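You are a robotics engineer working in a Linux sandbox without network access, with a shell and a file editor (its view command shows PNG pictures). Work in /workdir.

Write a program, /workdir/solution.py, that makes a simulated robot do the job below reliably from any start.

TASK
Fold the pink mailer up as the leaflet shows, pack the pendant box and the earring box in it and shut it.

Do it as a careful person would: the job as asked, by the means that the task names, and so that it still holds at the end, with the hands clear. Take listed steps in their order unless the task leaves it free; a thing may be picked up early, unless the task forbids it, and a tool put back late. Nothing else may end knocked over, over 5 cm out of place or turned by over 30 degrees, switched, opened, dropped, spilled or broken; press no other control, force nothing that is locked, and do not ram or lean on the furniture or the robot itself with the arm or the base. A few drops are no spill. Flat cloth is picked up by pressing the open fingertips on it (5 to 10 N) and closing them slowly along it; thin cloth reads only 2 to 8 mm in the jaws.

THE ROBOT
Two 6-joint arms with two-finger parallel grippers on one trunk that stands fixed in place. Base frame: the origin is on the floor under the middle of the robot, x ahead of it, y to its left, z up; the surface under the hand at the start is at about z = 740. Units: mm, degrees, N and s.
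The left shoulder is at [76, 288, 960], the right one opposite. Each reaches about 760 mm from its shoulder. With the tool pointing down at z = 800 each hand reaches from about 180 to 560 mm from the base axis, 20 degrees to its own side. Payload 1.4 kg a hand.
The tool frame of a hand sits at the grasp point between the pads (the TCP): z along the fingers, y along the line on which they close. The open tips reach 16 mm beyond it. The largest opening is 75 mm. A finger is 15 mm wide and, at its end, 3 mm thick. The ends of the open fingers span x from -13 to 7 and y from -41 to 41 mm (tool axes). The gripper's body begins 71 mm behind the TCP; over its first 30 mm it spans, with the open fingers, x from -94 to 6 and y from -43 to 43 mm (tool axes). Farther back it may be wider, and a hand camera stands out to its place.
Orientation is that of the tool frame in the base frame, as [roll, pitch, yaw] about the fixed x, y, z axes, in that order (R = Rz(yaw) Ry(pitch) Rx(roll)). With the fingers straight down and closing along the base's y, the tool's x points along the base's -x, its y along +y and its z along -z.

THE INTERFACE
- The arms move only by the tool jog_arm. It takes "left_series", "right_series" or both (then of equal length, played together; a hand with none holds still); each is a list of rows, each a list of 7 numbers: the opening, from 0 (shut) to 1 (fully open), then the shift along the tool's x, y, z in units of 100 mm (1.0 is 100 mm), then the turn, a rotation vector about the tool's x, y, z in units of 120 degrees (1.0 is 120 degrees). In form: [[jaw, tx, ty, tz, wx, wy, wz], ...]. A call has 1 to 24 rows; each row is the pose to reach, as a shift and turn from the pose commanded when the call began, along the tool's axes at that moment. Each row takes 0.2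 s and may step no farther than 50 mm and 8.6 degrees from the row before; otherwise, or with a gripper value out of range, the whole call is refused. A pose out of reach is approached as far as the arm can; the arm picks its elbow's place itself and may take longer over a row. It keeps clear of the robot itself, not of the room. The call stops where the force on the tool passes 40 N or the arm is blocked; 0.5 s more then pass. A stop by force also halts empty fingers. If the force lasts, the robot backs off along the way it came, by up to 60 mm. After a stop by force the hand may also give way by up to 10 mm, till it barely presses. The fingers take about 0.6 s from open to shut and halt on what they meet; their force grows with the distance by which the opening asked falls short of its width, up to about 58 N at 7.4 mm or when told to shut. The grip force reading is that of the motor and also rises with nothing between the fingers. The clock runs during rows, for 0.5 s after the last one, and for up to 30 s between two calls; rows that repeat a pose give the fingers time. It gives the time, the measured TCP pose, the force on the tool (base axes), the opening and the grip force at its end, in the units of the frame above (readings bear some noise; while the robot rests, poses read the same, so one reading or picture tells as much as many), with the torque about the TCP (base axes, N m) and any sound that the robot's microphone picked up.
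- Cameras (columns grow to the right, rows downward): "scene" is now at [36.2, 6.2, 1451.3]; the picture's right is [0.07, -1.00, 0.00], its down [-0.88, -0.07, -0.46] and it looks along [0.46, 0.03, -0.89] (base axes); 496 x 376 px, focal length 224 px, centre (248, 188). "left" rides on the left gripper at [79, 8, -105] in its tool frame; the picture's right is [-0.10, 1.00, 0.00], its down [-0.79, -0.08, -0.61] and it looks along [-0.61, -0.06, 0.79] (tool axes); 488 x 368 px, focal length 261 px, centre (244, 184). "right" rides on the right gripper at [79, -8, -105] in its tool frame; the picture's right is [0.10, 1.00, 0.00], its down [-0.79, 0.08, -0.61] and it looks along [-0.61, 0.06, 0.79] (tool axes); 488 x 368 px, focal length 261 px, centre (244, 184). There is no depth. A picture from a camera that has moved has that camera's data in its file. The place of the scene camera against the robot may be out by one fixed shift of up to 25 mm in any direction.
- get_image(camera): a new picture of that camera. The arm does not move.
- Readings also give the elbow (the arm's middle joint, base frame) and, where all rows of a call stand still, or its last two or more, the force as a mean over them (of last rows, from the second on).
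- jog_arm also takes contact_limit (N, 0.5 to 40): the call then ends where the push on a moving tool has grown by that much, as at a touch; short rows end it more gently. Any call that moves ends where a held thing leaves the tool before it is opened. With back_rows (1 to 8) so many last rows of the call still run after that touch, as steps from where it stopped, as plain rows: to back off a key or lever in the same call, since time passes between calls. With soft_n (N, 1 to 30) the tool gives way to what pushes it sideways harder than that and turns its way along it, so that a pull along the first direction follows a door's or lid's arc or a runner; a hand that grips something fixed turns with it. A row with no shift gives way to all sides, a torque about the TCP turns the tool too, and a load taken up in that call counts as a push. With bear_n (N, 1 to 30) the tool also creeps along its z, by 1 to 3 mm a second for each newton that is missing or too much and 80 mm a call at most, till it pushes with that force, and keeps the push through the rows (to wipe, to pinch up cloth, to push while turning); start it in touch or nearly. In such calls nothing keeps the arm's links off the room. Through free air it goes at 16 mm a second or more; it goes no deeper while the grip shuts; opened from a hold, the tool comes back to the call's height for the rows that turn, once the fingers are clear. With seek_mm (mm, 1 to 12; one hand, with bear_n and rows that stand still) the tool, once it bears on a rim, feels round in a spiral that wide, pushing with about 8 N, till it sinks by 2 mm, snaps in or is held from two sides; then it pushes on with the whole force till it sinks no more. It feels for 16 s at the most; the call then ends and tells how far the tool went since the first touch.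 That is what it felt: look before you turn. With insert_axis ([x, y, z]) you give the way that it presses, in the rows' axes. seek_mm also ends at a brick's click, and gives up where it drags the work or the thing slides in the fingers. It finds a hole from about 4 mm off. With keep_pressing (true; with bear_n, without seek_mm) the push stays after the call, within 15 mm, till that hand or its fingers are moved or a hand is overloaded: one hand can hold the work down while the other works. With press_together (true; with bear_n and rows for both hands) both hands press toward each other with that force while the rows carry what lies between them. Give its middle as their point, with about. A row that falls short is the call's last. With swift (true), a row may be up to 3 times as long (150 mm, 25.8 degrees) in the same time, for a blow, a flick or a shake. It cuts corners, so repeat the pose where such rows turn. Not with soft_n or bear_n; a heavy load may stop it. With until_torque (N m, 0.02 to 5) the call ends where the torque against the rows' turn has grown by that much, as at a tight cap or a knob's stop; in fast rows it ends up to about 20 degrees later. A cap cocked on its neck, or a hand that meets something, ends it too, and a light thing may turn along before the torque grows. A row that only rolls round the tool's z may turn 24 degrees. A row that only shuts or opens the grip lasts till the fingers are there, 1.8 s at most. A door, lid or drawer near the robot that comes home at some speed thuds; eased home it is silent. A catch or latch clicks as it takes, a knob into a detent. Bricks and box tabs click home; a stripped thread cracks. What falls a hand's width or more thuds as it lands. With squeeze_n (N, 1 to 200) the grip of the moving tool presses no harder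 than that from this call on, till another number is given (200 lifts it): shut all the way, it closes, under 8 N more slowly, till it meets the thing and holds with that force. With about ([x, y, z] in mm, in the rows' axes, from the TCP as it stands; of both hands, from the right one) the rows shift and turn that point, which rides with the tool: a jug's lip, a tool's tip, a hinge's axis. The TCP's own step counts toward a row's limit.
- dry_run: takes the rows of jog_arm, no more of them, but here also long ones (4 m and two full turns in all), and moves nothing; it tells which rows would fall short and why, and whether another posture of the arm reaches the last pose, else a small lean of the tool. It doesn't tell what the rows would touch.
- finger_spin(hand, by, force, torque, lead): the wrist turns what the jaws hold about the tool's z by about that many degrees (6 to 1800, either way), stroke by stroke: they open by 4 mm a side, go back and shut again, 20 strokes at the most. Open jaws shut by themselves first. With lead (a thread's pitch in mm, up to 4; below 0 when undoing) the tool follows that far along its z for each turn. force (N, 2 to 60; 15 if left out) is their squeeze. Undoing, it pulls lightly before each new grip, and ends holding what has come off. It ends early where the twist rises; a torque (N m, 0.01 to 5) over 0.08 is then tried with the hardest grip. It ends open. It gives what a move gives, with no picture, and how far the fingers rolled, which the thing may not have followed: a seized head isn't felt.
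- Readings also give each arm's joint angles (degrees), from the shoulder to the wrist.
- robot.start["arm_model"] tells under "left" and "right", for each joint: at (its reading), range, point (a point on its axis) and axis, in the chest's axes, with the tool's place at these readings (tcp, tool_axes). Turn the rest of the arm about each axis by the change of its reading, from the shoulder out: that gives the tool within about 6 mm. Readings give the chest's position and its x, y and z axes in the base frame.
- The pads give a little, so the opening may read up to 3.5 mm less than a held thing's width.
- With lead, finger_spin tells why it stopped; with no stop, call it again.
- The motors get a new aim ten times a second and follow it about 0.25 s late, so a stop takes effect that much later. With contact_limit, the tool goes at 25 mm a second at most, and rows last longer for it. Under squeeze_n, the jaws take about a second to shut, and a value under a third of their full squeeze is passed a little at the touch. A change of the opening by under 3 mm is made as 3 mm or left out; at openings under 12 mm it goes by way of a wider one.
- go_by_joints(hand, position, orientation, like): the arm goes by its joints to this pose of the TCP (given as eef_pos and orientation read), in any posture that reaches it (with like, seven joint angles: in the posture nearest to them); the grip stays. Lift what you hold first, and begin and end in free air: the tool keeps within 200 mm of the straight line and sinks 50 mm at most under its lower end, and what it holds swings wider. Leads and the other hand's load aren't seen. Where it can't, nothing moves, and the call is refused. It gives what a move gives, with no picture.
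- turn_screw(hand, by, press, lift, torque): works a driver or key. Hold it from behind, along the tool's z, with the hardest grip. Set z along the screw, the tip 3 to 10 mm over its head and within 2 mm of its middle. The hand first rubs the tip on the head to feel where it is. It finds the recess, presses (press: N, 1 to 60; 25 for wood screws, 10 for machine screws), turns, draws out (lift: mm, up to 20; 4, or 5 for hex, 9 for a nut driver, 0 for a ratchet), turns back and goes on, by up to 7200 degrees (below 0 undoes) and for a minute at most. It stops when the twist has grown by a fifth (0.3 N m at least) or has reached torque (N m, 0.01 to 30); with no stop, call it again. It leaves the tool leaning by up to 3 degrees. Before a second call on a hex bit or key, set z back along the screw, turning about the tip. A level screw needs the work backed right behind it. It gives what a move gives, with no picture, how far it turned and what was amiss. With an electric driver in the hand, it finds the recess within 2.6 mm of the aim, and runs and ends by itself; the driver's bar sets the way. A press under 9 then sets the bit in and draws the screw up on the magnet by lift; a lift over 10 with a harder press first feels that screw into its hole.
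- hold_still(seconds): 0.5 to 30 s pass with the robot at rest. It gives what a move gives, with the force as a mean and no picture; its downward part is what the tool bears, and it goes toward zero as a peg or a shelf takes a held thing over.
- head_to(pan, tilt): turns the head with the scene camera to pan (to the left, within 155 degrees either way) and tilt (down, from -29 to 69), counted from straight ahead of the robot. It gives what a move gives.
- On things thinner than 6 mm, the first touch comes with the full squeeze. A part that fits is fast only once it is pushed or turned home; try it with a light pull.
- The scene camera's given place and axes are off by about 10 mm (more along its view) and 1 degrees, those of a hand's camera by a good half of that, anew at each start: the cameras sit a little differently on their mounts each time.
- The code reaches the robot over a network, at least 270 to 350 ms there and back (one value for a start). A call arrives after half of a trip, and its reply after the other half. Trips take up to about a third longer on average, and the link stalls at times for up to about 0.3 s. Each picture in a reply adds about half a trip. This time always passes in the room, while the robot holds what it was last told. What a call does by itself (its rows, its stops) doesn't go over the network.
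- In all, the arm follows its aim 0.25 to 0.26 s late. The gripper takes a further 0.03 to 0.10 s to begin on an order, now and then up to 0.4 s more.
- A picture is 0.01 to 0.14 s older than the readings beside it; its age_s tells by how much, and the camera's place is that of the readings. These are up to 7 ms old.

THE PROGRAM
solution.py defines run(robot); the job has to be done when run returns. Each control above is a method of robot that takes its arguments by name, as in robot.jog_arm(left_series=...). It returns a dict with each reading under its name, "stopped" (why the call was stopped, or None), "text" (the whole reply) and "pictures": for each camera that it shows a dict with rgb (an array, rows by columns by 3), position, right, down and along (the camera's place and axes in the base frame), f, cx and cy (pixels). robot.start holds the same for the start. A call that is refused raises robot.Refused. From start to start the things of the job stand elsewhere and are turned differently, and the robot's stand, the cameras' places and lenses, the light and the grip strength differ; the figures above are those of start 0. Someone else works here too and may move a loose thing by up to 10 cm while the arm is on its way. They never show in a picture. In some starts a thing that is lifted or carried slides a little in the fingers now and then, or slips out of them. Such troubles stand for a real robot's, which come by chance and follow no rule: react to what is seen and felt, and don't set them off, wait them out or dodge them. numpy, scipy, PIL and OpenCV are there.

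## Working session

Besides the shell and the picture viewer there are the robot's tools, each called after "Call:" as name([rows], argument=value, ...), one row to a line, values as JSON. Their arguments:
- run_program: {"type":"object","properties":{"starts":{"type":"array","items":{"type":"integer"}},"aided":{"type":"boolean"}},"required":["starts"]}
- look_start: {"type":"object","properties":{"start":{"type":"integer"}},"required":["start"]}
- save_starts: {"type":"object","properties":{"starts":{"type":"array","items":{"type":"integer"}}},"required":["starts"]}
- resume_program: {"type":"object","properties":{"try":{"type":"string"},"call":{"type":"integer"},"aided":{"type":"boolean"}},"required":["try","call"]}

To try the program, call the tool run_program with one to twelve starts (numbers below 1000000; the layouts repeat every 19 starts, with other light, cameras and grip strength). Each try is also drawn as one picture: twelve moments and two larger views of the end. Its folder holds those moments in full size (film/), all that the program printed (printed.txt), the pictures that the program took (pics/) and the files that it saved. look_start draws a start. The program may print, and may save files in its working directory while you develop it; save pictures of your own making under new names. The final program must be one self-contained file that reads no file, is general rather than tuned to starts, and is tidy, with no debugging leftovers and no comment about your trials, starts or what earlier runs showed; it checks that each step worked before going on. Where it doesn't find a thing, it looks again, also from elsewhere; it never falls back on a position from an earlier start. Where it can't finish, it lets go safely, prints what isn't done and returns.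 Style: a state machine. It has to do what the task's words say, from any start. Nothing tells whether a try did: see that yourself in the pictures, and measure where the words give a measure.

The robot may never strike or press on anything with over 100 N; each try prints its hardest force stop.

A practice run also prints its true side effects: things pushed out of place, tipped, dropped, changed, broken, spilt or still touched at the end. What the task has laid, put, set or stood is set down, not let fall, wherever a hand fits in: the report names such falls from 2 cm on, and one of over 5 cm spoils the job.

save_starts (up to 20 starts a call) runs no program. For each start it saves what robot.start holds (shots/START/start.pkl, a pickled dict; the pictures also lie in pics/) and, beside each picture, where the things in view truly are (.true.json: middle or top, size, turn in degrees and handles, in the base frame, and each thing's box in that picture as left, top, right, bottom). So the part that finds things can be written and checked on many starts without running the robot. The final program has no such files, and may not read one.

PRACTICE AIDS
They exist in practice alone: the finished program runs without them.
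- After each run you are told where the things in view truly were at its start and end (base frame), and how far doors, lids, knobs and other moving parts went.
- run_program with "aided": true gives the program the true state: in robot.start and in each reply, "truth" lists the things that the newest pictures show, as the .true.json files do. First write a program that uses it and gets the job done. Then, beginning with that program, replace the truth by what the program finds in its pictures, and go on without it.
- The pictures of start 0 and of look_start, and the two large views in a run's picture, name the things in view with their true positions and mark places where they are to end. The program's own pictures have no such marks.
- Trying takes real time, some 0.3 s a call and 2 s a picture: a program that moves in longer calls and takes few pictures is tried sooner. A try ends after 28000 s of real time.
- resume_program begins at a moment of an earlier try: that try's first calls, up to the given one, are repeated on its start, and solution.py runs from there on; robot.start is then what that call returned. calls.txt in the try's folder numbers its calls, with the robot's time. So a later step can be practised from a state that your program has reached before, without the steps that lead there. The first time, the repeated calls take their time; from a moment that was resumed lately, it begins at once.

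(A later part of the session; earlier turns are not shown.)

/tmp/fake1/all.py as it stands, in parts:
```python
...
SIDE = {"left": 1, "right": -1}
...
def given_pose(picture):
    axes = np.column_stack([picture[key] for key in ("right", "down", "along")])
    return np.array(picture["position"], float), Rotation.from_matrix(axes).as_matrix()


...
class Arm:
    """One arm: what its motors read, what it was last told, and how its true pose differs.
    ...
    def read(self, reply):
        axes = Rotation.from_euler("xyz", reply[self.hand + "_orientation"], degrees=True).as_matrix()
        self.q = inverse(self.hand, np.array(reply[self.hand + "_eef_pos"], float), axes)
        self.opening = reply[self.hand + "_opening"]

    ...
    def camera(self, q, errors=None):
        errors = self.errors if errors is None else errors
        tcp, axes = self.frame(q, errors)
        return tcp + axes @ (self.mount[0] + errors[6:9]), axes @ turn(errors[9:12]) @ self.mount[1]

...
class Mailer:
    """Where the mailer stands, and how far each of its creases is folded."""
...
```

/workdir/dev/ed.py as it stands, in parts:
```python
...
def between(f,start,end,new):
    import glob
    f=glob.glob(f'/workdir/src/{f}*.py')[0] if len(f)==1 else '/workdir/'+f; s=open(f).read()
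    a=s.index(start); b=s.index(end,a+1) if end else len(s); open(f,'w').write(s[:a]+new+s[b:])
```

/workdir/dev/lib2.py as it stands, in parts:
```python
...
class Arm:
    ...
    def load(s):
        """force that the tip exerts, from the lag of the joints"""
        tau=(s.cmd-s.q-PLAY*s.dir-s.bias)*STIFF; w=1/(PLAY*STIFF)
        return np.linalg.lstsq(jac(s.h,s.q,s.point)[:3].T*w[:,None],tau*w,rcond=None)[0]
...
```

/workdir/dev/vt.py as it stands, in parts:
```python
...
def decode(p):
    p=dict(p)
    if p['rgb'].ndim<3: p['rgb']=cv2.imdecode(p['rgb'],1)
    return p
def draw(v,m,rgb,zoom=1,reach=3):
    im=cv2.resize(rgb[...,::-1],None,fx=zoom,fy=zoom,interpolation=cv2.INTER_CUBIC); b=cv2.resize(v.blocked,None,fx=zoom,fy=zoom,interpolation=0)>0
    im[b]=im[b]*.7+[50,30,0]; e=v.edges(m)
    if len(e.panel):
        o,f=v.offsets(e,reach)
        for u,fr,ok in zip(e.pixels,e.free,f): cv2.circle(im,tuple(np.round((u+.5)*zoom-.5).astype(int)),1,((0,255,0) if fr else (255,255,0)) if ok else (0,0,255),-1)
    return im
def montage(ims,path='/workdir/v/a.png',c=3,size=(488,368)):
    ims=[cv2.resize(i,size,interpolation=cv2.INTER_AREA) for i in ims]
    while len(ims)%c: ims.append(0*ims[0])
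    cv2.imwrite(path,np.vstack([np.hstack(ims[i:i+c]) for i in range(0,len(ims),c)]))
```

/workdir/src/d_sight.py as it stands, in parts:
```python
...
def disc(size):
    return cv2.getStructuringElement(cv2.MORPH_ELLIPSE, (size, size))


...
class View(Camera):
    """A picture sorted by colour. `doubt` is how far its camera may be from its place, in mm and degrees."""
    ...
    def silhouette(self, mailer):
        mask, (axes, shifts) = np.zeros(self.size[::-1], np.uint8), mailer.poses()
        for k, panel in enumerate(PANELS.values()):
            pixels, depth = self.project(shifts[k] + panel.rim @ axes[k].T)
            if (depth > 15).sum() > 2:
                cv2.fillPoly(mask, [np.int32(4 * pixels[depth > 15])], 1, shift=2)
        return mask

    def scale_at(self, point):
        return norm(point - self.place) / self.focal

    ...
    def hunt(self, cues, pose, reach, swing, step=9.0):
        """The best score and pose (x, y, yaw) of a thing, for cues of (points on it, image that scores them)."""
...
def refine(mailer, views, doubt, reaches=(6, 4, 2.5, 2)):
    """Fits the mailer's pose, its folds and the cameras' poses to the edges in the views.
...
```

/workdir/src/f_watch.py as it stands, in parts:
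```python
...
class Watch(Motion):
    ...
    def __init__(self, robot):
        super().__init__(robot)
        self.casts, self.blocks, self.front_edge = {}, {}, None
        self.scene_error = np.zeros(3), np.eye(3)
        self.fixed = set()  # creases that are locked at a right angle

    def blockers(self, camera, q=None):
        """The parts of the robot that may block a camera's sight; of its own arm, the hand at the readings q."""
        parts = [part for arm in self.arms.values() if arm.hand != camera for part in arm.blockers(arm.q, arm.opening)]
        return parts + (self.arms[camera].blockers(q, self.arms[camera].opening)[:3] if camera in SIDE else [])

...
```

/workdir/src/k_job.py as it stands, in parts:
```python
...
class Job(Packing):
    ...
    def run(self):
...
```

```bash
cd /workdir && cat src/k_job.py src/z_run.py; cat dev/j1.py dev/harness.py dev/mk.py dev/o.sh dev/s.sh dev/t11.py dev/pics.py dev/ed.py
```

```text
# ---------------------------------------------------------------- the state machine

MOST_ATTEMPTS = 5


@dataclass
class Station:
    """A part of the table where the arms reach a group of folds well."""
    name: str
    x: tuple             # the least and the best distance ahead
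    y: tuple             # the best and the most distance to the left
    depth: float         # the least distance from the table's edge
    room: float          # the least gap to the board and the boxes
    reach: float = 1e3   # the most distance from FAR_REACH

    def cost(self, x, y, front_edge):
        beyond = [self.x[0] - x, y - self.y[1], front_edge + self.depth - x, np.hypot(x - FAR_REACH[0], y - FAR_REACH[1]) - self.reach]
        return ((x - self.x[1]) / 25) ** 2 + ((y - self.y[0]) / 60) ** 2 + sum((np.maximum(b, 0) / 4) ** 2 for b in beyond)


FAR_REACH = (30, -60)  # the right hand lifts the front wall only while the mailer is near enough to this point
NEAR = Station("the back wall", (285, 310), (190, 260), 60, 30)
FAR = Station("the front wall", (360, 385), (190, 250), 108, 30, 450)
RIGHT = Station("the right wall", (365, 385), (190, 250), 80, 45)
LEFT = Station("the left wall", (360, 380), (110, 135), 75, 25)
LAST = Station("the lid", (415, 425), (110, 160), 80, 25)


@dataclass
class State:
    name: str
    hand: str                                    # the hand that acts
    act: Callable
    outcome: dict = field(default_factory=dict)  # how the creases that it changes should stand afterwards
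    alone: bool = False                          # the other hand has to let go first
    checked: bool = True                         # a look follows
    lets_go: bool = True                         # the hand that acts has to let go first


class Job(Packing):
    """Goes from state to state. Which one is due follows from what was last seen and felt, so a failed one recurs."""

    def __init__(self, robot):
        super().__init__(robot)
        self.calibrated = self.creased = self.pressed = self.finished = False
        self.squeezed = set()  # the sides on which the jaws have felt the wall go home
        self.attempts = Counter()
        self.unsure, self.last_hand = None, "left"

    def run(self):
        while state := next(self.agenda(), None):
            self.attempts[state.name] += 1
            if self.attempts[state.name] > MOST_ATTEMPTS:
                return self.give_up(state)
            try:
                self.perform(state)
            except (Trouble, self.robot.Refused) as trouble:
                self.recover(state, trouble)
        print("The mailer is folded, packed and shut.")

    def perform(self, state):
        if state.checked:
            self.last_hand = state.hand
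            self.unsure = {name: (min(angle, self.mailer.folds[name]) - 12, max(angle, self.mailer.folds[name]) + 12)
                           for name, angle in state.outcome.items() if name not in self.fixed}
        if self.calibrated and (state.alone or not self.holding(OTHER[state.hand])):
            self.clear(OTHER[state.hand])
        if state.lets_go:
            self.release(state.hand)
        state.act()
        self.mailer = self.mailer.folded(state.outcome)

    def recover(self, state, trouble):
        """Draws the hands that hold nothing out of the card, and checks where the mailer is."""
        print(f"Could not {state.name}: {trouble}.")
        for hand, arm in self.arms.items():
            with suppress(Trouble, self.robot.Refused):
                if self.mailer and not (self.holding(hand) or arm.load):
                    self.withdraw(hand)
        if self.calibrated:
            self.unsure = self.unsure or {}
            self.relocate()

    def withdraw(self, hand):
        arm = self.arms[hand]
        if self.room(hand, arm.q[None], arm.opening, self.obstacles(hand))[0] < 12:
            aim = self.now(hand)
            self.move(least=2, **{hand: [aim]})
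            self.grip(hand, min(OPEN, arm.opening + 16) if arm.opening > 2 else 0)
            self.move(step=8, **{hand: [aim.drawn_back(45, jaw=arm.jaw).moved(10 * EZ)]})

    def give_up(self, state):
        for step in [self.put_box_back] * bool(self.cargo) + [partial(self.clear, hand) for hand in SIDE]:
            with suppress(Trouble, self.robot.Refused):
                step()
        left = [f"the {name} is not packed" for name in SLOTS if name not in self.packed] + ["the mailer is not shut"]
        print(f"Gave up trying to {state.name}; {', '.join(left)}.")

    # -- which state is due

    def agenda(self):
        """The states that remain, in their order. Only the first is acted on before the list is drawn up anew."""
        if not self.calibrated:
            yield State("survey the table", "left", self.prepare, checked=False)
        if self.unsure is not None:
            hand = OTHER[self.last_hand] if self.holding(self.last_hand) else self.last_hand
            yield State("see how the mailer stands", hand, partial(self.inspect, hand), checked=False)
        if not self.creased:
            yield from self.end_walls()
        for side in ("right", "left"):
            if not self.latched(side):
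                yield from self.side(side)
        if len(self.packed) < len(SLOTS):
            yield from self.boxes()
        if not (self.pressed and self.tucked() and self.mailer.folds["lid"] > 80):
            yield from self.lid()
        if self.holds:
            hand = next(iter(self.holds))
            yield State("let go", hand, partial(self.release, hand), {"lid": 90})
        if not self.finished:
            yield State("stand clear", "left", self.finish, checked=False)

    def end_walls(self):
        folds = self.mailer.folds
        if folds["back wall"] < 52:
            yield from self.placed(NEAR)
            if folds["back wall"] < 28:
                if folds["left lid wing"] < 6:
                    yield State("hook the left lid wing", "left", partial(self.hook, "left", (180, 131.3), 90),
                                {"left lid wing": 11}, True)
                yield State("lift the back wall", "left", self.lift_back_wall,
                            {"back wall": 42, "lid": 0, "left lid wing": 18}, True)
            yield State("push the back wall up", "left", partial(self.push_back_wall, "left", False), {"back wall": 70}, True)
        if folds["front wall"] < 28:
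            yield from self.placed(FAR)
            if folds["right front ear"] < 6:
                yield State("hook the right front ear", "left", partial(self.hook, "left", (-80, -135), -90),
                            {"right front ear": 11}, True)
            yield State("lift the front wall", "right", self.lift_front_wall,
                        {"front wall": 47, "right front ear": 18}, True)
        yield State("crease the back wall", "left", self.crease_back_wall,
                    {"back wall": 90, "lid": 0, "left back ear": -28, "right back ear": -28}, True)

    def side(self, side):
        folds, other = self.mailer.folds, OTHER[side]
        if self.latched(other):
            yield from self.held(other, "wall")
        elif self.holding(other) != "clasp" or folds["front wall"] < 78:
            if folds[f"{side} outer wall"] < 5:
                yield from self.placed(RIGHT)
            yield State("clasp the front wall", other, partial(self.clasp, other), {"front wall": 89}, True)
        if folds[f"{side} outer wall"] < 28:
            if folds[f"{side} lid wing"] > 8:
                yield State(f"open the {side} lid wing", side, partial(self.open_wing, side), {f"{side} lid wing": -5})
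            for ear in ears(side):
                if folds[ear] < 78:
                    yield State(f"fold the {ear} in", side, partial(self.fold_ear, side, ear),
                                {ear: 84, "back wall": folds["back wall"] - 4 * ("back" in ear)})
            if not self.latched(other) and folds["back wall"] < 84:
                yield State("set the back wall upright", side, partial(self.nudge_back_wall, side), {"back wall": 89})
            if self.latched(other):
                yield from self.placed(LEFT)
            yield State(f"raise the {side} wall", side, partial(self.raise_side_wall, side),
                        dict(zip(side_wall(side), (46, 11, 11))))
        yield State(f"roll the {side} wall", side, partial(self.latch, side), dict.fromkeys(side_wall(side), 90))

    def boxes(self):
        if self.cargo:
            yield State(f"put the {self.cargo[1]} in", self.cargo[0], partial(self.put_box, self.cargo[0]), alone=True)
        if not self.packed:
            yield from self.placed(LAST)
        for name in SLOTS:
            if name not in self.packed:
                hand = "left" if name in self.blocks and self.blocks[name].y > self.mailer.y + 90 else "right"
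                yield State(f"pack the {name}", hand, partial(self.take_box, hand, name), {}, True, False)

    def lid(self):
        folds = self.mailer.folds
        if not self.holds:
            yield from self.placed(LAST)
        if not self.tucked() and (folds["tuck flap"] < 50 or folds["right lid wing"] < 83):
            yield from self.held("left", "wall")
            if folds["tuck flap"] < 50:
                yield State("fold the tuck flap", "right", partial(self.fold_tuck_flap, "right"), {"lid": -4, "tuck flap": 57})
            yield State("fold the right lid wing", "right", partial(self.fold_wing, "right"),
                        {"lid": folds["lid"], "right lid wing": 92})
        yield from self.held("right", "rim")
        if not self.tucked():
            if folds["left lid wing"] < 83:
                yield State("fold the left lid wing", "left", partial(self.fold_wing, "left"),
                            {"lid": folds["lid"], "left lid wing": 92})
            if folds["lid"] < 38:
                yield State("lower the lid", "left", partial(self.press_lid, "left", 84, 1.9), {"lid": 46})
            yield State("tuck the flap in", "left", partial(self.tuck_in, "left"), {"lid": 63, "tuck flap": 104})
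        yield State("press the lid shut", "left", self.shut, {"lid": 90, "tuck flap": 90})

    def held(self, hand, kind):
        if self.holding(hand) != kind:
            take = self.take_wall if kind == "wall" else self.take_rim
            yield State(f"hold the {hand} {kind}", hand, partial(take, hand), {}, self.holding(OTHER[hand]) != "clasp", False)

    def placed(self, station):
        name, goal = f"move the mailer to work on {station.name}", self.best_place(station)
        askew = abs(wrap(self.mailer.yaw)) > 5
        if (askew or self.unfit(station, self.mailer) > self.unfit(station, goal) + 4) and self.attempts[name] < MOST_ATTEMPTS:
            sides = [side for side in ("right", "left") if self.latched(side)]
            if sides:
                hand = next((side for side in sides if self.holding(side) == "wall"), sides[-1 if self.mailer.y > 120 else 0])
                yield from self.held(hand, "wall")
                yield State(name, hand, partial(self.drag, hand, goal), alone=True, lets_go=False)
            yield State(name, "left", partial(self.carry, goal), {}, True)

    def unfit(self, station, mailer):
        cramped = max(station.room - self.gap(mailer, SIZES), 0), max(14 - self.gap(mailer, ["leaflet"]), 0)
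        return station.cost(mailer.x, mailer.y, self.front_edge) + sum((lack / 5) ** 2 for lack in cramped)

    def best_place(self, station):
        places = sorted(itertools.product(range(270, 480, 10), range(40, 290, 10)),
                        key=lambda place: station.cost(*place, self.front_edge))
        least, best = np.inf, None
        for place in itertools.takewhile(lambda place: station.cost(*place, self.front_edge) < least, places):
            mailer = Mailer(*place, 0, self.mailer.folds)
            if (unfit := self.unfit(station, mailer)) < least:
                least, best = unfit, mailer
        return best

    def latched(self, side):
        return side in self.squeezed and min(self.mailer.folds[name] for name in side_wall(side)) > 72

    def tucked(self):
        """Left to itself the flap springs far back, so only behind the front wall does it stay bent in."""
        return self.mailer.folds["lid"] > 56 and self.mailer.folds["tuck flap"] > 80

    # -- actions

    def prepare(self):
        self.survey()
        self.calibrate()
        self.calibrated = True

    def inspect(self, hand):
        self.look(hand, self.unsure)
        self.unsure, self.attempts["see how the mailer stands"] = None, 0
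        for side in filter(self.latched, SIDE):
            self.fixed.update(side_wall(side) + ears(side))
        if all(map(self.latched, SIDE)):
            self.fixed.update(("front wall", "back wall"))
        self.mailer = self.mailer.folded(dict.fromkeys(self.fixed, 90))

    def crease_back_wall(self):
        self.push_back_wall("left", True)
        self.creased = True

    def latch(self, side):
        self.roll_side_wall(side)
        self.squeezed.add(side)
        self.unsure = {}

    def shut(self):
        self.pressed = self.press_lid("left", 91, 8) < 4

    def finish(self):
        self.clear(*SIDE)
        self.finished = True


def run(robot):
    Job(robot).run()
class D(Job):
    """logs"""
    def true(s):
        m, T = true_mailer(s.robot.truth.values(), s.mailer); last = max(t['n'] for t in s.robot.truth.values())
        p = true_mailer([t for t in s.robot.truth.values() if t['n'] >= min(last, getattr(s, 'since', 0))], m)[0]; return p
    def accept(s, hand, costs, aims):
        z = aims[len(aims) // 2].axes[:, 2]
        print(f'   plan {hand[0]} cost', np.minimum(costs, 999).round().astype(int), f'lean {np.degrees(np.arccos(-z[2])):.0f} to {atan2(-z[1], -z[0]):.0f} cam {atan2(aims[len(aims) // 2].axes[1, 0], aims[len(aims) // 2].axes[0, 0]):.0f}')
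        super().accept(hand, costs, aims)
    def view(s, camera, doubt=None):
        v = super().view(camera, doubt); s.since = s.since if getattr(s, 'seen', 0) else s.robot.n; s.seen = getattr(s, 'seen', []) + [v]; return v
    def report(s, tag):
        fits = ' '.join('%.3f/%d' % (a, b / 1000) for a, b in (v.misfit(s.mailer) for v in s.seen)); s.seen = []
        if not s.robot.truth: return print('  ', tag, fits, brief(s.mailer))
        t = s.true(); fresh = {k.replace('pink mailer ', '') for k, v in s.robot.truth.items() if v['n'] >= s.since}
        g = getattr(s, 'gauge', np.zeros(3)); d = np.array([s.mailer.x - t.x, s.mailer.y - t.y, s.mailer.yaw - t.yaw]) - g
        if tag == 'glance' and norm(d * [1, 1, 2]) < 3.5 and max(map(float, re.findall(r'(\S+)/', fits))) < .02: return
        print('  ', tag, fits, 'at', np.array([s.mailer.x, s.mailer.y, s.mailer.yaw]).round(), 'off', d, *([f'{short(k)}={s.mailer.folds[k]:.0f}' + (f'({t.folds[k]:.0f})' if abs(s.mailer.folds[k] - t.folds[k]) > 2.5 and k in fresh else '') for k in CREASES if (abs(t.folds[k]) > 2 or abs(s.mailer.folds[k]) > 2) and k not in s.fixed] if tag == 'look' else []))
    def look(s, hand, unsure):
        s.seen = []
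        try: super().look(hand, unsure)
        finally: s.report('look')
    def glance(s, hand):
        s.seen = []
        try: super().glance(hand)
        finally: s.report('glance')
    def relocate(s):
        s.seen = []; super().relocate(); s.report('relocate')
    def fit_errors(s, *a):
        s.worst = super().fit_errors(*a); return s.worst
    def prepare(s):
        super().prepare(); s.seen = []
        if s.robot.truth: t = s.true(); s.gauge = np.array([s.mailer.x - t.x, s.mailer.y - t.y, s.mailer.yaw - t.yaw])
        print('   cal', brief(s.mailer), 'gauge', getattr(s, 'gauge', 0), 'worst %.1f' % s.worst, 'edge', s.front_edge, {k: np.array([b.x, b.y, b.yaw]).round() for k, b in s.blocks.items()}, 'leaflet', s.things.get('leaflet', np.zeros((1, 4)))[:, 0].min().round())
    def push(s, *a):
        lag = super().push(*a); print('   lag %.1f' % lag); return lag
    def grip(s, hand, jaw, squeeze=FULL_SQUEEZE):
        o = super().grip(hand, jaw, squeeze)
        if jaw == 0 and o > 1: print(f'   grip {hand[0]} {o}')
        return o
    def note(s, b):
        super().note(b); t = s.robot.truth.get(b.name)
        if t and s.calibrated: print('   box', b.name, np.array([b.x, b.y, b.yaw, b.floor]), 'true', np.array(t['centre']) + np.r_[s.gauge[:2], 0], t['yaw'], t.get('tilt'), 'local', s.mailer.local(b.centre))
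    def perform(s, state):
        if not state.name.startswith('see'):
            s.k = getattr(s, 'k', 0) + 1; s.attempts[state.name] -= 1; s.k -= 1; save_mark(s, str(s.k + 1)); s.k += 1; s.attempts[state.name] += 1
            print(f'{s.k} {state.name} [call {s.robot.n} t {s.robot.last.get("time", 0):.0f} cpu {time.process_time():.0f}]')
            if STOP and re.search(STOP, state.name) or s.attempts[state.name] > REPEATS: raise SystemError('stop')
        if getattr(s, 'troubles', 0) > TROUBLES: raise SystemError('stop')
        super().perform(state)
    def recover(s, state, trouble):
        s.troubles = getattr(s, 'troubles', 0) + 1; print('  !!', [f.name for f in traceback.extract_tb(trouble.__traceback__)][3:]); super().recover(state, trouble)
def body(s):
    s.troubles = 0; s.run()
def run(robot): launch(robot, D, body)
STOP, TROUBLES, REPEATS = '', 3, 3
import pickle, base64, builtins, time, traceback
np.set_printoptions(precision=1, suppress=True, linewidth=200)
_out = None
def print(*a):
    global _out
    _out = _out or open('out.txt', 'w')
    _out.write(' '.join(' '.join(str(x) for x in a).replace('[ ', '[').split()) + '\n'); _out.flush()
def short(n): return ''.join(w[0] for w in n.replace('lid wing', 'wing').replace('lid','Lid').split())
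class Proxy:
    def __init__(s, robot, calls): s.r, s.n, s.start, s.Refused, s.last, s.log, s.job, s.truth = robot, calls, robot.start, robot.Refused, robot.start, [], None, {}
    def __getattr__(s, name):
        def call(**k):
            r = getattr(s.r, name)(**k); s.n += 1
            if name == 'get_image':
                s.truth.update({t['name']: dict(t, n=s.n) for t in r.get('truth') or []}); p = dict(r['pictures'][k['camera']]); p['rgb'] = cv2.imencode('.png', p['rgb'])[1]
                s.log.append((s.n, k['camera'], p, {h: (a.q, a.opening, a.errors) for h, a in s.job.arms.items()}, r.get('truth'), s.job.mailer and (s.job.mailer.x, s.job.mailer.y, s.job.mailer.yaw, dict(s.job.mailer.folds))))
            elif name != 'dry_run':
                s.last = r
                for l in r['text'].split('\n'):
                    if re.search('sound|click|thud|crack', l): print('   SOUND', s.n, l[:120], {k: v for k, v in r.items() if 'sound' in k})
                if r['stopped'] or 'short' in r['text']: 
                    print('  TEXT', s.n, (r['stopped'] or '')[:70], [l[:150] for l in r['text'].split('\n') if 'short' in l])
                    if 'left the tool' not in r['text']:
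                        for h in SIDE:
                            if h + '_series' in k: print('   ', h, 'q', np.round(r[h + '_joint angles']), 'from', s.job.arms[h].q.round(), 'to', s.job.arms[h].command.round(), 'at', r[h + '_eef_pos'], 'F', r[h + '_ft_force'], 'rows', len(k[h + '_series']))
            return r
        return call
def true_mailer(truth, old):
    T = {t['name'].replace('pink mailer ', ''): t for t in truth}
    m = (old or Mailer(400, 100, 0)).folded({k: t['now'] for k, t in T.items() if 'now' in t})
    A, Bw = [], []
    MID = {'front wall': (-85.4, 0), 'back wall': (85.6, 0), 'lid': (169.6, 0), 'tuck flap': (251.5, 0)}
    for h, s in SIDE.items(): MID.update({h + ' front ear': (-84.1, s * 108.7), h + ' back ear': (84.1, s * 108.7), h + ' outer wall': (0, s * 119.8), h + ' wall top': (0, s * 154.7), h + ' inner wall': (0, s * 189.1)})
    for k, t in T.items():
        if k == 'pink mailer': A += [np.zeros(3)]; Bw += [t['centre']]
        elif k in MID and all(n in T or n == 'base' for n in (PANELS[k].parent, PANELS[PANELS[k].parent].parent or 'base')): A += [m.place(k, (*MID[k], 1.5))]; Bw += [t['centre']]
    if len(A) < 3: return m, T
    A, Bw = np.array(A)[:, :2], np.array(Bw)[:, :2]; a, b = A - A.mean(0), Bw - Bw.mean(0)
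    yaw = atan2((a[:, 0] * b[:, 1] - a[:, 1] * b[:, 0]).sum(), (a * b).sum()); c = Bw.mean(0) - turn(yaw * EZ)[:2, :2] @ A.mean(0)
    return replace(m, x=c[0], y=c[1], yaw=yaw), T
def brief(m): return f'{m.x:.1f} {m.y:.1f} {m.yaw:.1f} ' + ' '.join(f'{short(k)}={v:.0f}' for k, v in m.folds.items() if abs(v) > 1.5)
def save_mark(s, name):
    d = {k: v for k, v in s.__dict__.items() if k not in ('robot', 'arms', 'mailer', 'blocks', 'seen', 'holds', 'cargo')}
    d['_holds'] = {h: v.__dict__ for h, v in getattr(s, 'holds', {}).items()}; c = getattr(s, 'cargo', None); d['_cargo'] = c and (*c[:3], c[3].__dict__)
    d['_arms'] = {h: a.__dict__ for h, a in s.arms.items()}; d['_mailer'] = s.mailer and (s.mailer.x, s.mailer.y, s.mailer.yaw, s.mailer.folds); d['_n'] = s.robot.n
    d['_blocks'] = {k: b.__dict__ for k, b in s.blocks.items()}; d['_truth'] = s.robot.truth; d['_start'] = {h: {k: (v if k != 'rgb' else np.zeros((368, 488, 0))) for k, v in s.robot.start['pictures'][h].items()} for h in SIDE}
    pickle.dump(d, open(f'mark_{name}.pkl', 'wb'))
def restore(cls, p, d):
    job = cls(p); p.n = d.pop('_n'); p.truth = d.pop('_truth'); p.start = dict(p.start, pictures=d.pop('_start'))
    for h, v in d.pop('_arms').items(): job.arms[h].__dict__.update(v)
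    m = d.pop('_mailer'); job.mailer = m and Mailer(*m); job.blocks = {k: Block(**b) for k, b in d.pop('_blocks').items()}; job.holds = {h: Hold(**v) for h, v in d.pop('_holds', {}).items()}; c = d.pop('_cargo', None); job.cargo = c and (*c[:3], Aim(**c[3])); job.__dict__.update(d)
    return job
def launch(robot, cls, body):
    d = pickle.loads(base64.b64decode(STATE)) if STATE else None
    if d and 'pictures' not in robot.start or d and not all(h in robot.start['pictures'] for h in SIDE): robot.start['pictures'] = d['_start']
    p = Proxy(robot, 0); job = restore(cls, p, d) if d else cls(p); p.job = job; t = time.process_time(); w = time.time()
    try: body(job)
    except Exception:
        print(traceback.format_exc()[-700:] if 'SystemError' not in traceback.format_exc() else 'STOPPED')
    finally: print(f'END cpu {time.process_time() - t:.0f} wall {time.time() - w:.0f} calls {p.n}'); pickle.dump(p.log, open('log.pkl', 'wb'))
"""mk.py experiment [run mark]: builds solution.py; with a mark, for resuming."""
import sys,glob,base64,pickle,os
os.chdir('/workdir')
src=''.join(open(f).read() for f in sorted(glob.glob('src/[a-y]_*.py'))); state=''; mark=''
if len(sys.argv)>2:
    r=sys.argv[2].split('.'); run=glob.glob(f'runs/{int(r[0]):03d}_'+(f'start{r[1]}' if r[1:] else '*'))[0]; mark=sys.argv[3]; b=open(f'{run}/mark_{mark}.pkl','rb').read(); state=base64.b64encode(b).decode(); print('resume',os.path.basename(run),'call',pickle.loads(b)['_n'])
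open('solution.py','w').write(src+f'STATE={state!r}\nMARK={mark!r}\n'+open('dev/harness.py').read()+open(f'dev/{sys.argv[1]}.py').read()+(f'STOP={os.environ["STOP"]!r}\n' if 'STOP' in os.environ else ''))
#!/bin/bash
cd /workdir; R=$(ls -d runs/* | sort -V | tail -1); cat $R/out.txt | grep -E "${1:-.}" | sed -E "s/ (${3:-xxx})=-?[0-9]+//g" | cut -c1-${2:-170}
#!/bin/bash
# s.sh run [context]: troubles of each try
cd /workdir; for R in $(ls -d runs/$1_* | sort -V); do echo "== $R: $(grep -E '^[0-9]+ ' $R/out.txt | tail -1 | cut -c1-60) $(tail -2 $R/out.txt | tr '\n' ' ' | cut -c1-110)"; python3 - $R/out.txt <<'P'
import sys,re,collections
last='';c=collections.Counter()
for l in open(sys.argv[1]):
    m=re.match(r'(\d+) (.*) \[call (\d+)',l)
    if m:
        c[m[2]]+=1
        if c[m[2]]>1+m[2].startswith('pack'): print('   again',m[1],m[2])
        last=m[1]
    elif re.match('Could|Traceback|\w*Error',l) or l.startswith('TEXT') and 'left the tool' not in l: print('  ',last,l.strip()[:150])
P
done
exec(open('/workdir/dev/vt.py').read())
run=glob.glob(f'/workdir/runs/{sys.argv[1]}')[0]; log=pickle.load(open(run+'/log.pkl','rb')); d=pickle.load(open(sorted(glob.glob(run+'/mark_*.pkl'))[-1],'rb'))
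arms={}
for h,v in d['_arms'].items(): arms[h]=Arm.__new__(Arm); arms[h].__dict__.update(v)
for n,cam,p,st,truth,m in log:
    if cam!='right' or n<int(sys.argv[2]): continue
    a=arms[cam]; v=View(decode(p),*a.camera(st[cam][0]),a.blockers(*st[cam][:2])[:3],(1,.25),d['casts'][cam])
    for t in truth:
        if t['name'] in SIZES and t['centre'][2]<760:
            c=np.array(t['centre'][:2])+d['gauge'][:2]; b,s=find_block(v,Block(t['name'],*(c+[5,5]),0,t['centre'][2]-749),20); print(n,t['name'],np.array([b.x,b.y])-c,round((b.yaw-t['yaw']+45)%90-45,1),round(float(s),2))
"""pics.py run from to [max]: logged pictures with the model's edges"""
exec(open('/workdir/dev/vt.py').read())
r=sys.argv[1].split('.'); run=glob.glob(f'/workdir/runs/{int(r[0]):03d}_'+(f'start{r[1]}' if r[1:] else '*'))[0]
log=[l for l in pickle.load(open(run+'/log.pkl','rb')) if int(sys.argv[2])<=l[0]<=int(sys.argv[3])][:int(sys.argv[4]) if sys.argv[4:] else 6]
ims=[]
for n,cam,p,arms,truth,m in log:
    im=np.ascontiguousarray(decode(p)['rgb'][...,::-1]); im=np.uint8(np.clip(im*1.25,0,255)); cv2.putText(im,f'{n} {cam}',(5,16),0,.55,(0,255,255),1); ims.append(im)
montage(ims,c=min(3,len(ims)),size=(440,332))
"""helper for edits"""
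def sub(f,*pairs):
    import glob
    f=glob.glob(f'/workdir/src/{f}*.py')[0] if len(f)==1 else '/workdir/'+f; s=open(f).read()
    for a,b in zip(pairs[::2],pairs[1::2]):
        assert s.count(a)==1,(s.count(a),a); s=s.replace(a,b)
    open(f,'w').write(s)
def between(f,start,end,new):
    import glob
    f=glob.glob(f'/workdir/src/{f}*.py')[0] if len(f)==1 else '/workdir/'+f; s=open(f).read()
    a=s.index(start); b=s.index(end,a+1) if end else len(s); open(f,'w').write(s[:a]+new+s[b:])
```

```bash
cd /workdir && sed -i "s/re.match('Could/re.match(r'Could/" dev/s.sh && cat dev/vt.py && for s in 12 6 18; do echo == $s; cut -c1-200 runs/083_start$s/out.txt | tail -32; done
```

```text
"""vision test helpers on logs"""
import glob,pickle,json,sys,time
exec(''.join(open(f).read() for f in sorted(glob.glob('/workdir/src/[a-d]_*.py'))))
np.set_printoptions(precision=1,suppress=True,linewidth=200)
def short(n): return ''.join(w[0] for w in n.replace('lid wing', 'wing').replace('lid','Lid').split())
def brief(m): return f'{m.x:.1f} {m.y:.1f} {m.yaw:.1f} ' + ' '.join(f'{short(k)}={v:.0f}' for k, v in m.folds.items() if abs(v) > 1.5)
src=open('/workdir/old/harness.py').read(); exec(src[src.index('def true_mailer'):src.index('def brief')])
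def pose_of(p): return np.array(p['position'],float),Rotation.from_matrix(np.column_stack([p[k] for k in ('right','down','along')])).as_matrix()
def decode(p):
    p=dict(p)
    if p['rgb'].ndim<3: p['rgb']=cv2.imdecode(p['rgb'],1)
    return p
def draw(v,m,rgb,zoom=1,reach=3):
    im=cv2.resize(rgb[...,::-1],None,fx=zoom,fy=zoom,interpolation=cv2.INTER_CUBIC); b=cv2.resize(v.blocked,None,fx=zoom,fy=zoom,interpolation=0)>0
    im[b]=im[b]*.7+[50,30,0]; e=v.edges(m)
    if len(e.panel):
        o,f=v.offsets(e,reach)
        for u,fr,ok in zip(e.pixels,e.free,f): cv2.circle(im,tuple(np.round((u+.5)*zoom-.5).astype(int)),1,((0,255,0) if fr else (255,255,0)) if ok else (0,0,255),-1)
    return im
def montage(ims,path='/workdir/v/a.png',c=3,size=(488,368)):
    ims=[cv2.resize(i,size,interpolation=cv2.INTER_AREA) for i in ims]
    while len(ims)%c: ims.append(0*ims[0])
    cv2.imwrite(path,np.vstack([np.hstack(ims[i:i+c]) for i in range(0,len(ims),c)]))
== 12
1 survey the table [call 0 t 0 cpu 1]
cal 280.8 244.3 24.5 gauge [-8.9 -3.3 1.1] worst 2.7 edge 182.0 {'board': array([363., -116., 9.]), 'pendant box': array([369., -166., 8.]), 'earring box': array([354., -62., 8.])} leaflet 613.0
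2 move the mailer to work on the back wall [call 72 t 192 cpu 23]
plan l cost [33] lean 11 to 90 cam 180
plan r cost [1] lean 23 to -150 cam 180
look 0.001/63 at [311. 239. 3.] off [0.1 -0.1 -0.4]
3 hook the left lid wing [call 82 t 223 cpu 24]
plan l cost [1 3] lean 28 to -90 cam 180
grip l 71.1
look 0.000/27 at [309. 235. 2.] off [-0.7 -0.7 -0.3] lw=13
4 lift the back wall [call 93 t 247 cpu 25]
plan l cost [0 0 0 0 0 0 0 0 0 0 0] lean 62 to 120 cam -175
plan r cost [17] lean 24 to -100 cam -89
grip l 2.7
look 0.042/32 0.005/40 at [310. 234. 1.] off [-1.3 -1. -0.8] bw=35 lw=22
!! ['inspect', 'look', 'look']
Could not see how the mailer stands: the mailer does not look as expected.
relocate 0.126/64 at [310. 234. 1.] off [-1.2 -1.1 -0.9]
look 0.041/32 0.018/53 at [311. 233. 1.] off [-0.5 -2.1 -0.5] bw=35 lw=22
!! ['inspect', 'look', 'look']
Could not see how the mailer stands: the mailer does not look as expected.
relocate 0.124/63 at [311. 233. 1.] off [-0.5 -2.1 -0.5]
look 0.018/53 0.041/32 at [312. 234. 1.] off [-0.1 -1.6 -0.4] bw=35 lw=21
!! ['inspect', 'look', 'look']
Could not see how the mailer stands: the mailer does not look as expected.
relocate 0.122/64 at [312. 234. 1.] off [-0.2 -1.6 -0.3]
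look 0.044/32 0.019/53 at [311. 234. 1.] off [-0.6 -1.9 -0.3] bw=35 lw=21
!! ['inspect', 'look', 'look']
Could not see how the mailer stands: the mailer does not look as expected.
relocate 0.124/64 at [311. 234. 1.] off [-0.6 -1.9 -0.3]
STOPPED
END cpu 34 wall 173 calls 131
== 6
cal 489.5 218.5 -10.3 gauge [-5.6 -0.4 0.4] worst 2.7 edge 330.0 {'board': array([592., -142., -22.]), 'pendant box': array([572., -188., -24.]), 'earring box': array([615., -92., 62.])} leaflet 827.0
2 move the mailer to work on the back wall [call 75 t 221 cpu 24]
plan l cost [1] lean 15 to 132 cam 180
plan r cost [0] lean 11 to -90 cam 180
look 0.000/58 at [395. 191. -1.] off [1.2 -1. -0.3]
3 hook the left lid wing [call 85 t 253 cpu 25]
plan l cost [12 11] lean 34 to -128 cam 170
grip l 71.8
look 0.000/86 at [395. 193. -1.] off [1.4 0.7 -0.2] lw=13
4 lift the back wall [call 100 t 283 cpu 25]
plan l cost [0 0 0 0 0 0 0 0 0 0 0] lean 66 to 124 cam -170
plan r cost [11] lean 24 to 180 cam -62
grip l 2.7
look 0.084/34 0.013/91 0.050/58 at [416. 193. -0.] off [45.8 1.2 -1.7] bw=73(-1) L=-17(29) lw=26(23)
!! ['inspect', 'look', 'look']
Could not see how the mailer stands: the mailer does not look as expected.
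relocate 0.057/75 at [416. 193. -0.] off [46. 1.3 -1.7]
look 0.074/58 0.154/37 0.060/117 at [419. 189. -0.] off [53.6 -1.5 -1.7] bw=58(-1) L=10(29) lw=30(23)
!! ['inspect', 'look', 'look']
Could not see how the mailer stands: the mailer does not look as expected.
relocate 0.108/80 at [419. 189. -0.] off [55.6 -1.1 -2.2]
SOUND 142 heard: thud {}
look 0.045/119 0.094/109 0.924/79 at [407. 170. 5.] off [50.1 -1.4 1.1] bw=58(-1) L=4(29) lw=18(22)
!! ['inspect', 'look', 'look']
Could not see how the mailer stands: the mailer does not look as expected.
relocate 0.952/86 at [407. 170. 5.] off [41.5 -7.7 5.8]
look 0.848/63 0.903/21 0.774/40 at [407. 170. 5.] off [41.5 -7.7 5.8] bw=-12 L=-12 lw=31
!! ['inspect', 'look', 'look']
Could not see how the mailer stands: the mailer does not look as expected.
relocate 0.946/57 at [407. 170. 5.] off [41.5 -7.7 5.8]
STOPPED
END cpu 35 wall 203 calls 151
== 18
grip l 71.8
look 0.000/71 at [372. 217. -1.] off [-0.6 0.7 0.2] bw=63 lw=21 rfe=15
9 lift the front wall [call 187 t 492 cpu 38]
plan r cost [9 8 5 11 11 7 7 7 13 6 7] lean 53 to -72 cam 176
plan l cost [4] lean 12 to 60 cam -89
grip r 2.5
look 0.001/66 0.000/60 at [370. 219. -3.] off [-0.3 1.4 0.1] fw=43 bw=63 lw=21 rfe=22
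10 crease the back wall [call 212 t 550 cpu 43]
plan l cost [8 9 2 3 0 0 0 0 0 2 2] lean 24 to 40 cam 135
plan r cost [17] lean 36 to -60 cam -175
look 0.020/68 0.029/72 at [371. 218. -3.] off [1.5 0.2 0.1] fw=42 bw=88 lbe=-16 lw=17 rfe=22 rbe=-16
11 clasp the front wall [call 237 t 627 cpu 54]
plan l cost [12 11] lean 40 to 94 cam 87
grip l 2.1
look 0.000/71 0.044/71 at [369. 219. -2.] off [1.5 1.9 -0.3] fw=88 bw=83 lbe=-16 lw=20 rfe=22 rbe=-16
!! ['inspect', 'look', 'look']
Could not see how the mailer stands: the mailer does not look as expected.
relocate 0.003/29 at [369. 219. -2.] off [1.5 1.9 -0.3]
look 0.044/70 at [369. 217. -3.] off [1.7 0. -0.3] fw=90 bw=84 lbe=-16 lw=20 rfe=22 rbe=-16
!! ['inspect', 'look', 'look']
Could not see how the mailer stands: the mailer does not look as expected.
relocate 0.000/29 at [369. 217. -3.] off [1.7 0. -0.3]
look 0.047/70 at [369. 217. -2.] off [1.8 0.1 -0.2] fw=89 bw=84 lbe=-16 lw=20 rfe=22 rbe=-16
!! ['inspect', 'look', 'look']
Could not see how the mailer stands: the mailer does not look as expected.
relocate 0.000/30 at [369. 217. -2.] off [1.8 0.1 -0.2]
look 0.048/70 at [368. 218. -2.] off [1.2 0.4 -0.1] fw=90 bw=84 lbe=-16 lw=20 rfe=22 rbe=-16
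!! ['inspect', 'look', 'look']
Could not see how the mailer stands: the mailer does not look as expected.
relocate 0.001/31 at [368. 218. -2.] off [1.2 0.5 -0.1]
STOPPED
END cpu 56 wall 353 calls 262
```

```bash
cd /workdir && cat > dev/mis.py <<'E'
"""mis.py run.start from to: misfit of logged pictures against the model logged with the next picture"""
exec(open('/workdir/dev/vt.py').read())
ims=[]
for spec in sys.argv[1:]:
    r,a,b=spec.split(':'); r=r.split('.'); run=glob.glob(f'/workdir/runs/{int(r[0]):03d}_'+(f'start{r[1]}' if r[1:] else '*'))[0]
    log=pickle.load(open(run+'/log.pkl','rb')); d=pickle.load(open(sorted(glob.glob(run+'/mark_*.pkl'),key=lambda f:int(f.split('_')[-1][:-4]))[-1],'rb'))
    arms={}
    for h,v in d['_arms'].items(): arms[h]=Arm.__new__(Arm); arms[h].__dict__.update(v)
    for k,(n,cam,p,st,truth,m) in enumerate(log):
        if not int(a)<=n<=int(b): continue
        m=Mailer(*log[min(k+1,len(log)-1)][5]); p=decode(p)
        bl=[x for h in SIDE if h!=cam for x in arms[h].blockers(*st[h][:2])]
        if cam in SIDE: v=View(p,*arms[cam].camera(st[cam][0]),bl+arms[cam].blockers(*st[cam][:2])[:3],(1,.25),d['casts'][cam])
        else: pl,ax=given_pose(p); v=View(p,pl+d['scene_error'][0],ax@d['scene_error'][1],bl,(3,.2),d['casts'][cam])
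        refine(m,[v],{})
        im=draw(v,m,p['rgb']); wrong,missed,mask=v.mismatch(m); im[wrong]=(0,0,255); im[missed]=(255,0,0)
        cv2.putText(im,f'{r} {n} {cam} %.3f'%v.misfit(m)[0],(5,16),0,.55,(0,255,255),1); ims.append(im)
montage(ims[:9],c=min(3,len(ims)),size=(488,368))
E
python3 - <<'E'
exec(open('/workdir/dev/ed.py').read())
between('d','    def misfit(self','    def hunt(','''    def mismatch(self, mailer):
        mask, scale = self.silhouette(mailer), self.scale_at(mailer.origin)
        rim = disc(int(3 / scale) * 2 + 3)
        wrong = (cv2.erode(mask, rim) > 0) & (self.evidence < 0) & self.wood
        _, blobs = cv2.connectedComponents(np.uint8(self.evidence > 0))
        missed = np.isin(blobs, np.unique(blobs[mask > 0])) & (blobs > 0) & (cv2.dilate(mask, rim) == 0)
        return wrong, missed, mask

    def misfit(self, mailer):
        """The share of the mailer's picture that the model gets wrong, and that picture's area in mm²."""
        wrong, missed, mask = self.mismatch(mailer)
        seen = np.sum((mask > 0) & (self.evidence != 0)) + missed.sum()
        return (wrong.sum() + missed.sum()) / (seen + 1), seen * self.scale_at(mailer.origin) ** 2

''')
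E
python3 dev/mis.py 83.12:108:116 83.18:246:252 83.7:105:113
```

```text
(no output)
```

View /workdir/v/a.png

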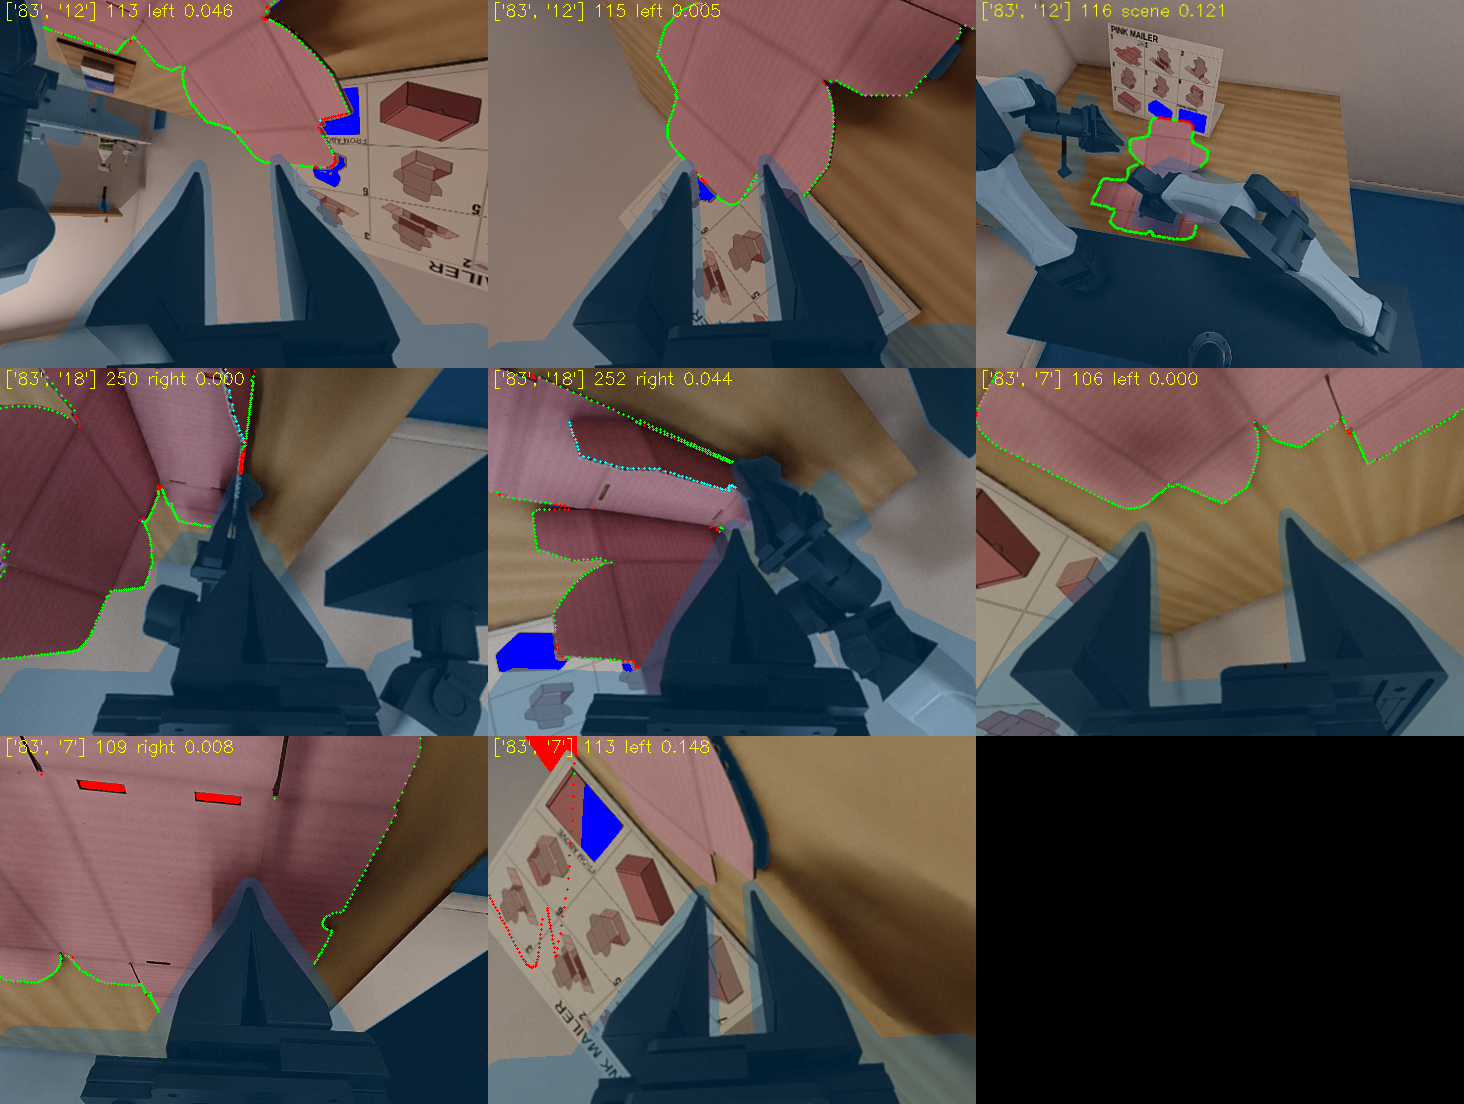

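```bash
cd /workdir && ls runs/083_start6 runs/083_start6/film; sed -n 98,125p runs/083_start6/calls.txt | cut -c1-150; python3 dev/mis.py 83.6:99:128
```

```text
runs/083_start6:
calls.txt
film
film.png
log.pkl
mark_1.pkl
mark_2.pkl
mark_3.pkl
mark_4.pkl
out.txt
pics
printed.txt
solution.py

runs/083_start6/film:
00_0s.png
01_16s.png
02_49s.png
03_73s.png
04_100s.png
05_123s.png
06_162s.png
07_198s.png
08_251s.png
09_300s.png
10_358s.png
11_384s.png
98 278.8 s jog_arm
99 282.8 s jog_arm
100 283.1 s get_image
101 290.2 s jog_arm
102 292.0 s jog_arm
103 292.4 s get_image
104 293.8 s jog_arm
105 295.9 s jog_arm
106 299.8 s jog_arm
107 300.2 s get_image
108 301.6 s jog_arm
109 302.7 s jog_arm
110 303.8 s jog_arm
111 304.9 s jog_arm
112 305.9 s jog_arm
113 307.6 s jog_arm
114 308.8 s jog_arm
115 310.1 s jog_arm
116 311.1 s jog_arm
117 312.2 s jog_arm
118 316.1 s jog_arm
119 317.9 s jog_arm
120 323.5 s jog_arm
121 327.2 s jog_arm
122 329.9 s jog_arm
123 332.1 s jog_arm
124 332.4 s get_image
125 336.3 s jog_arm
```

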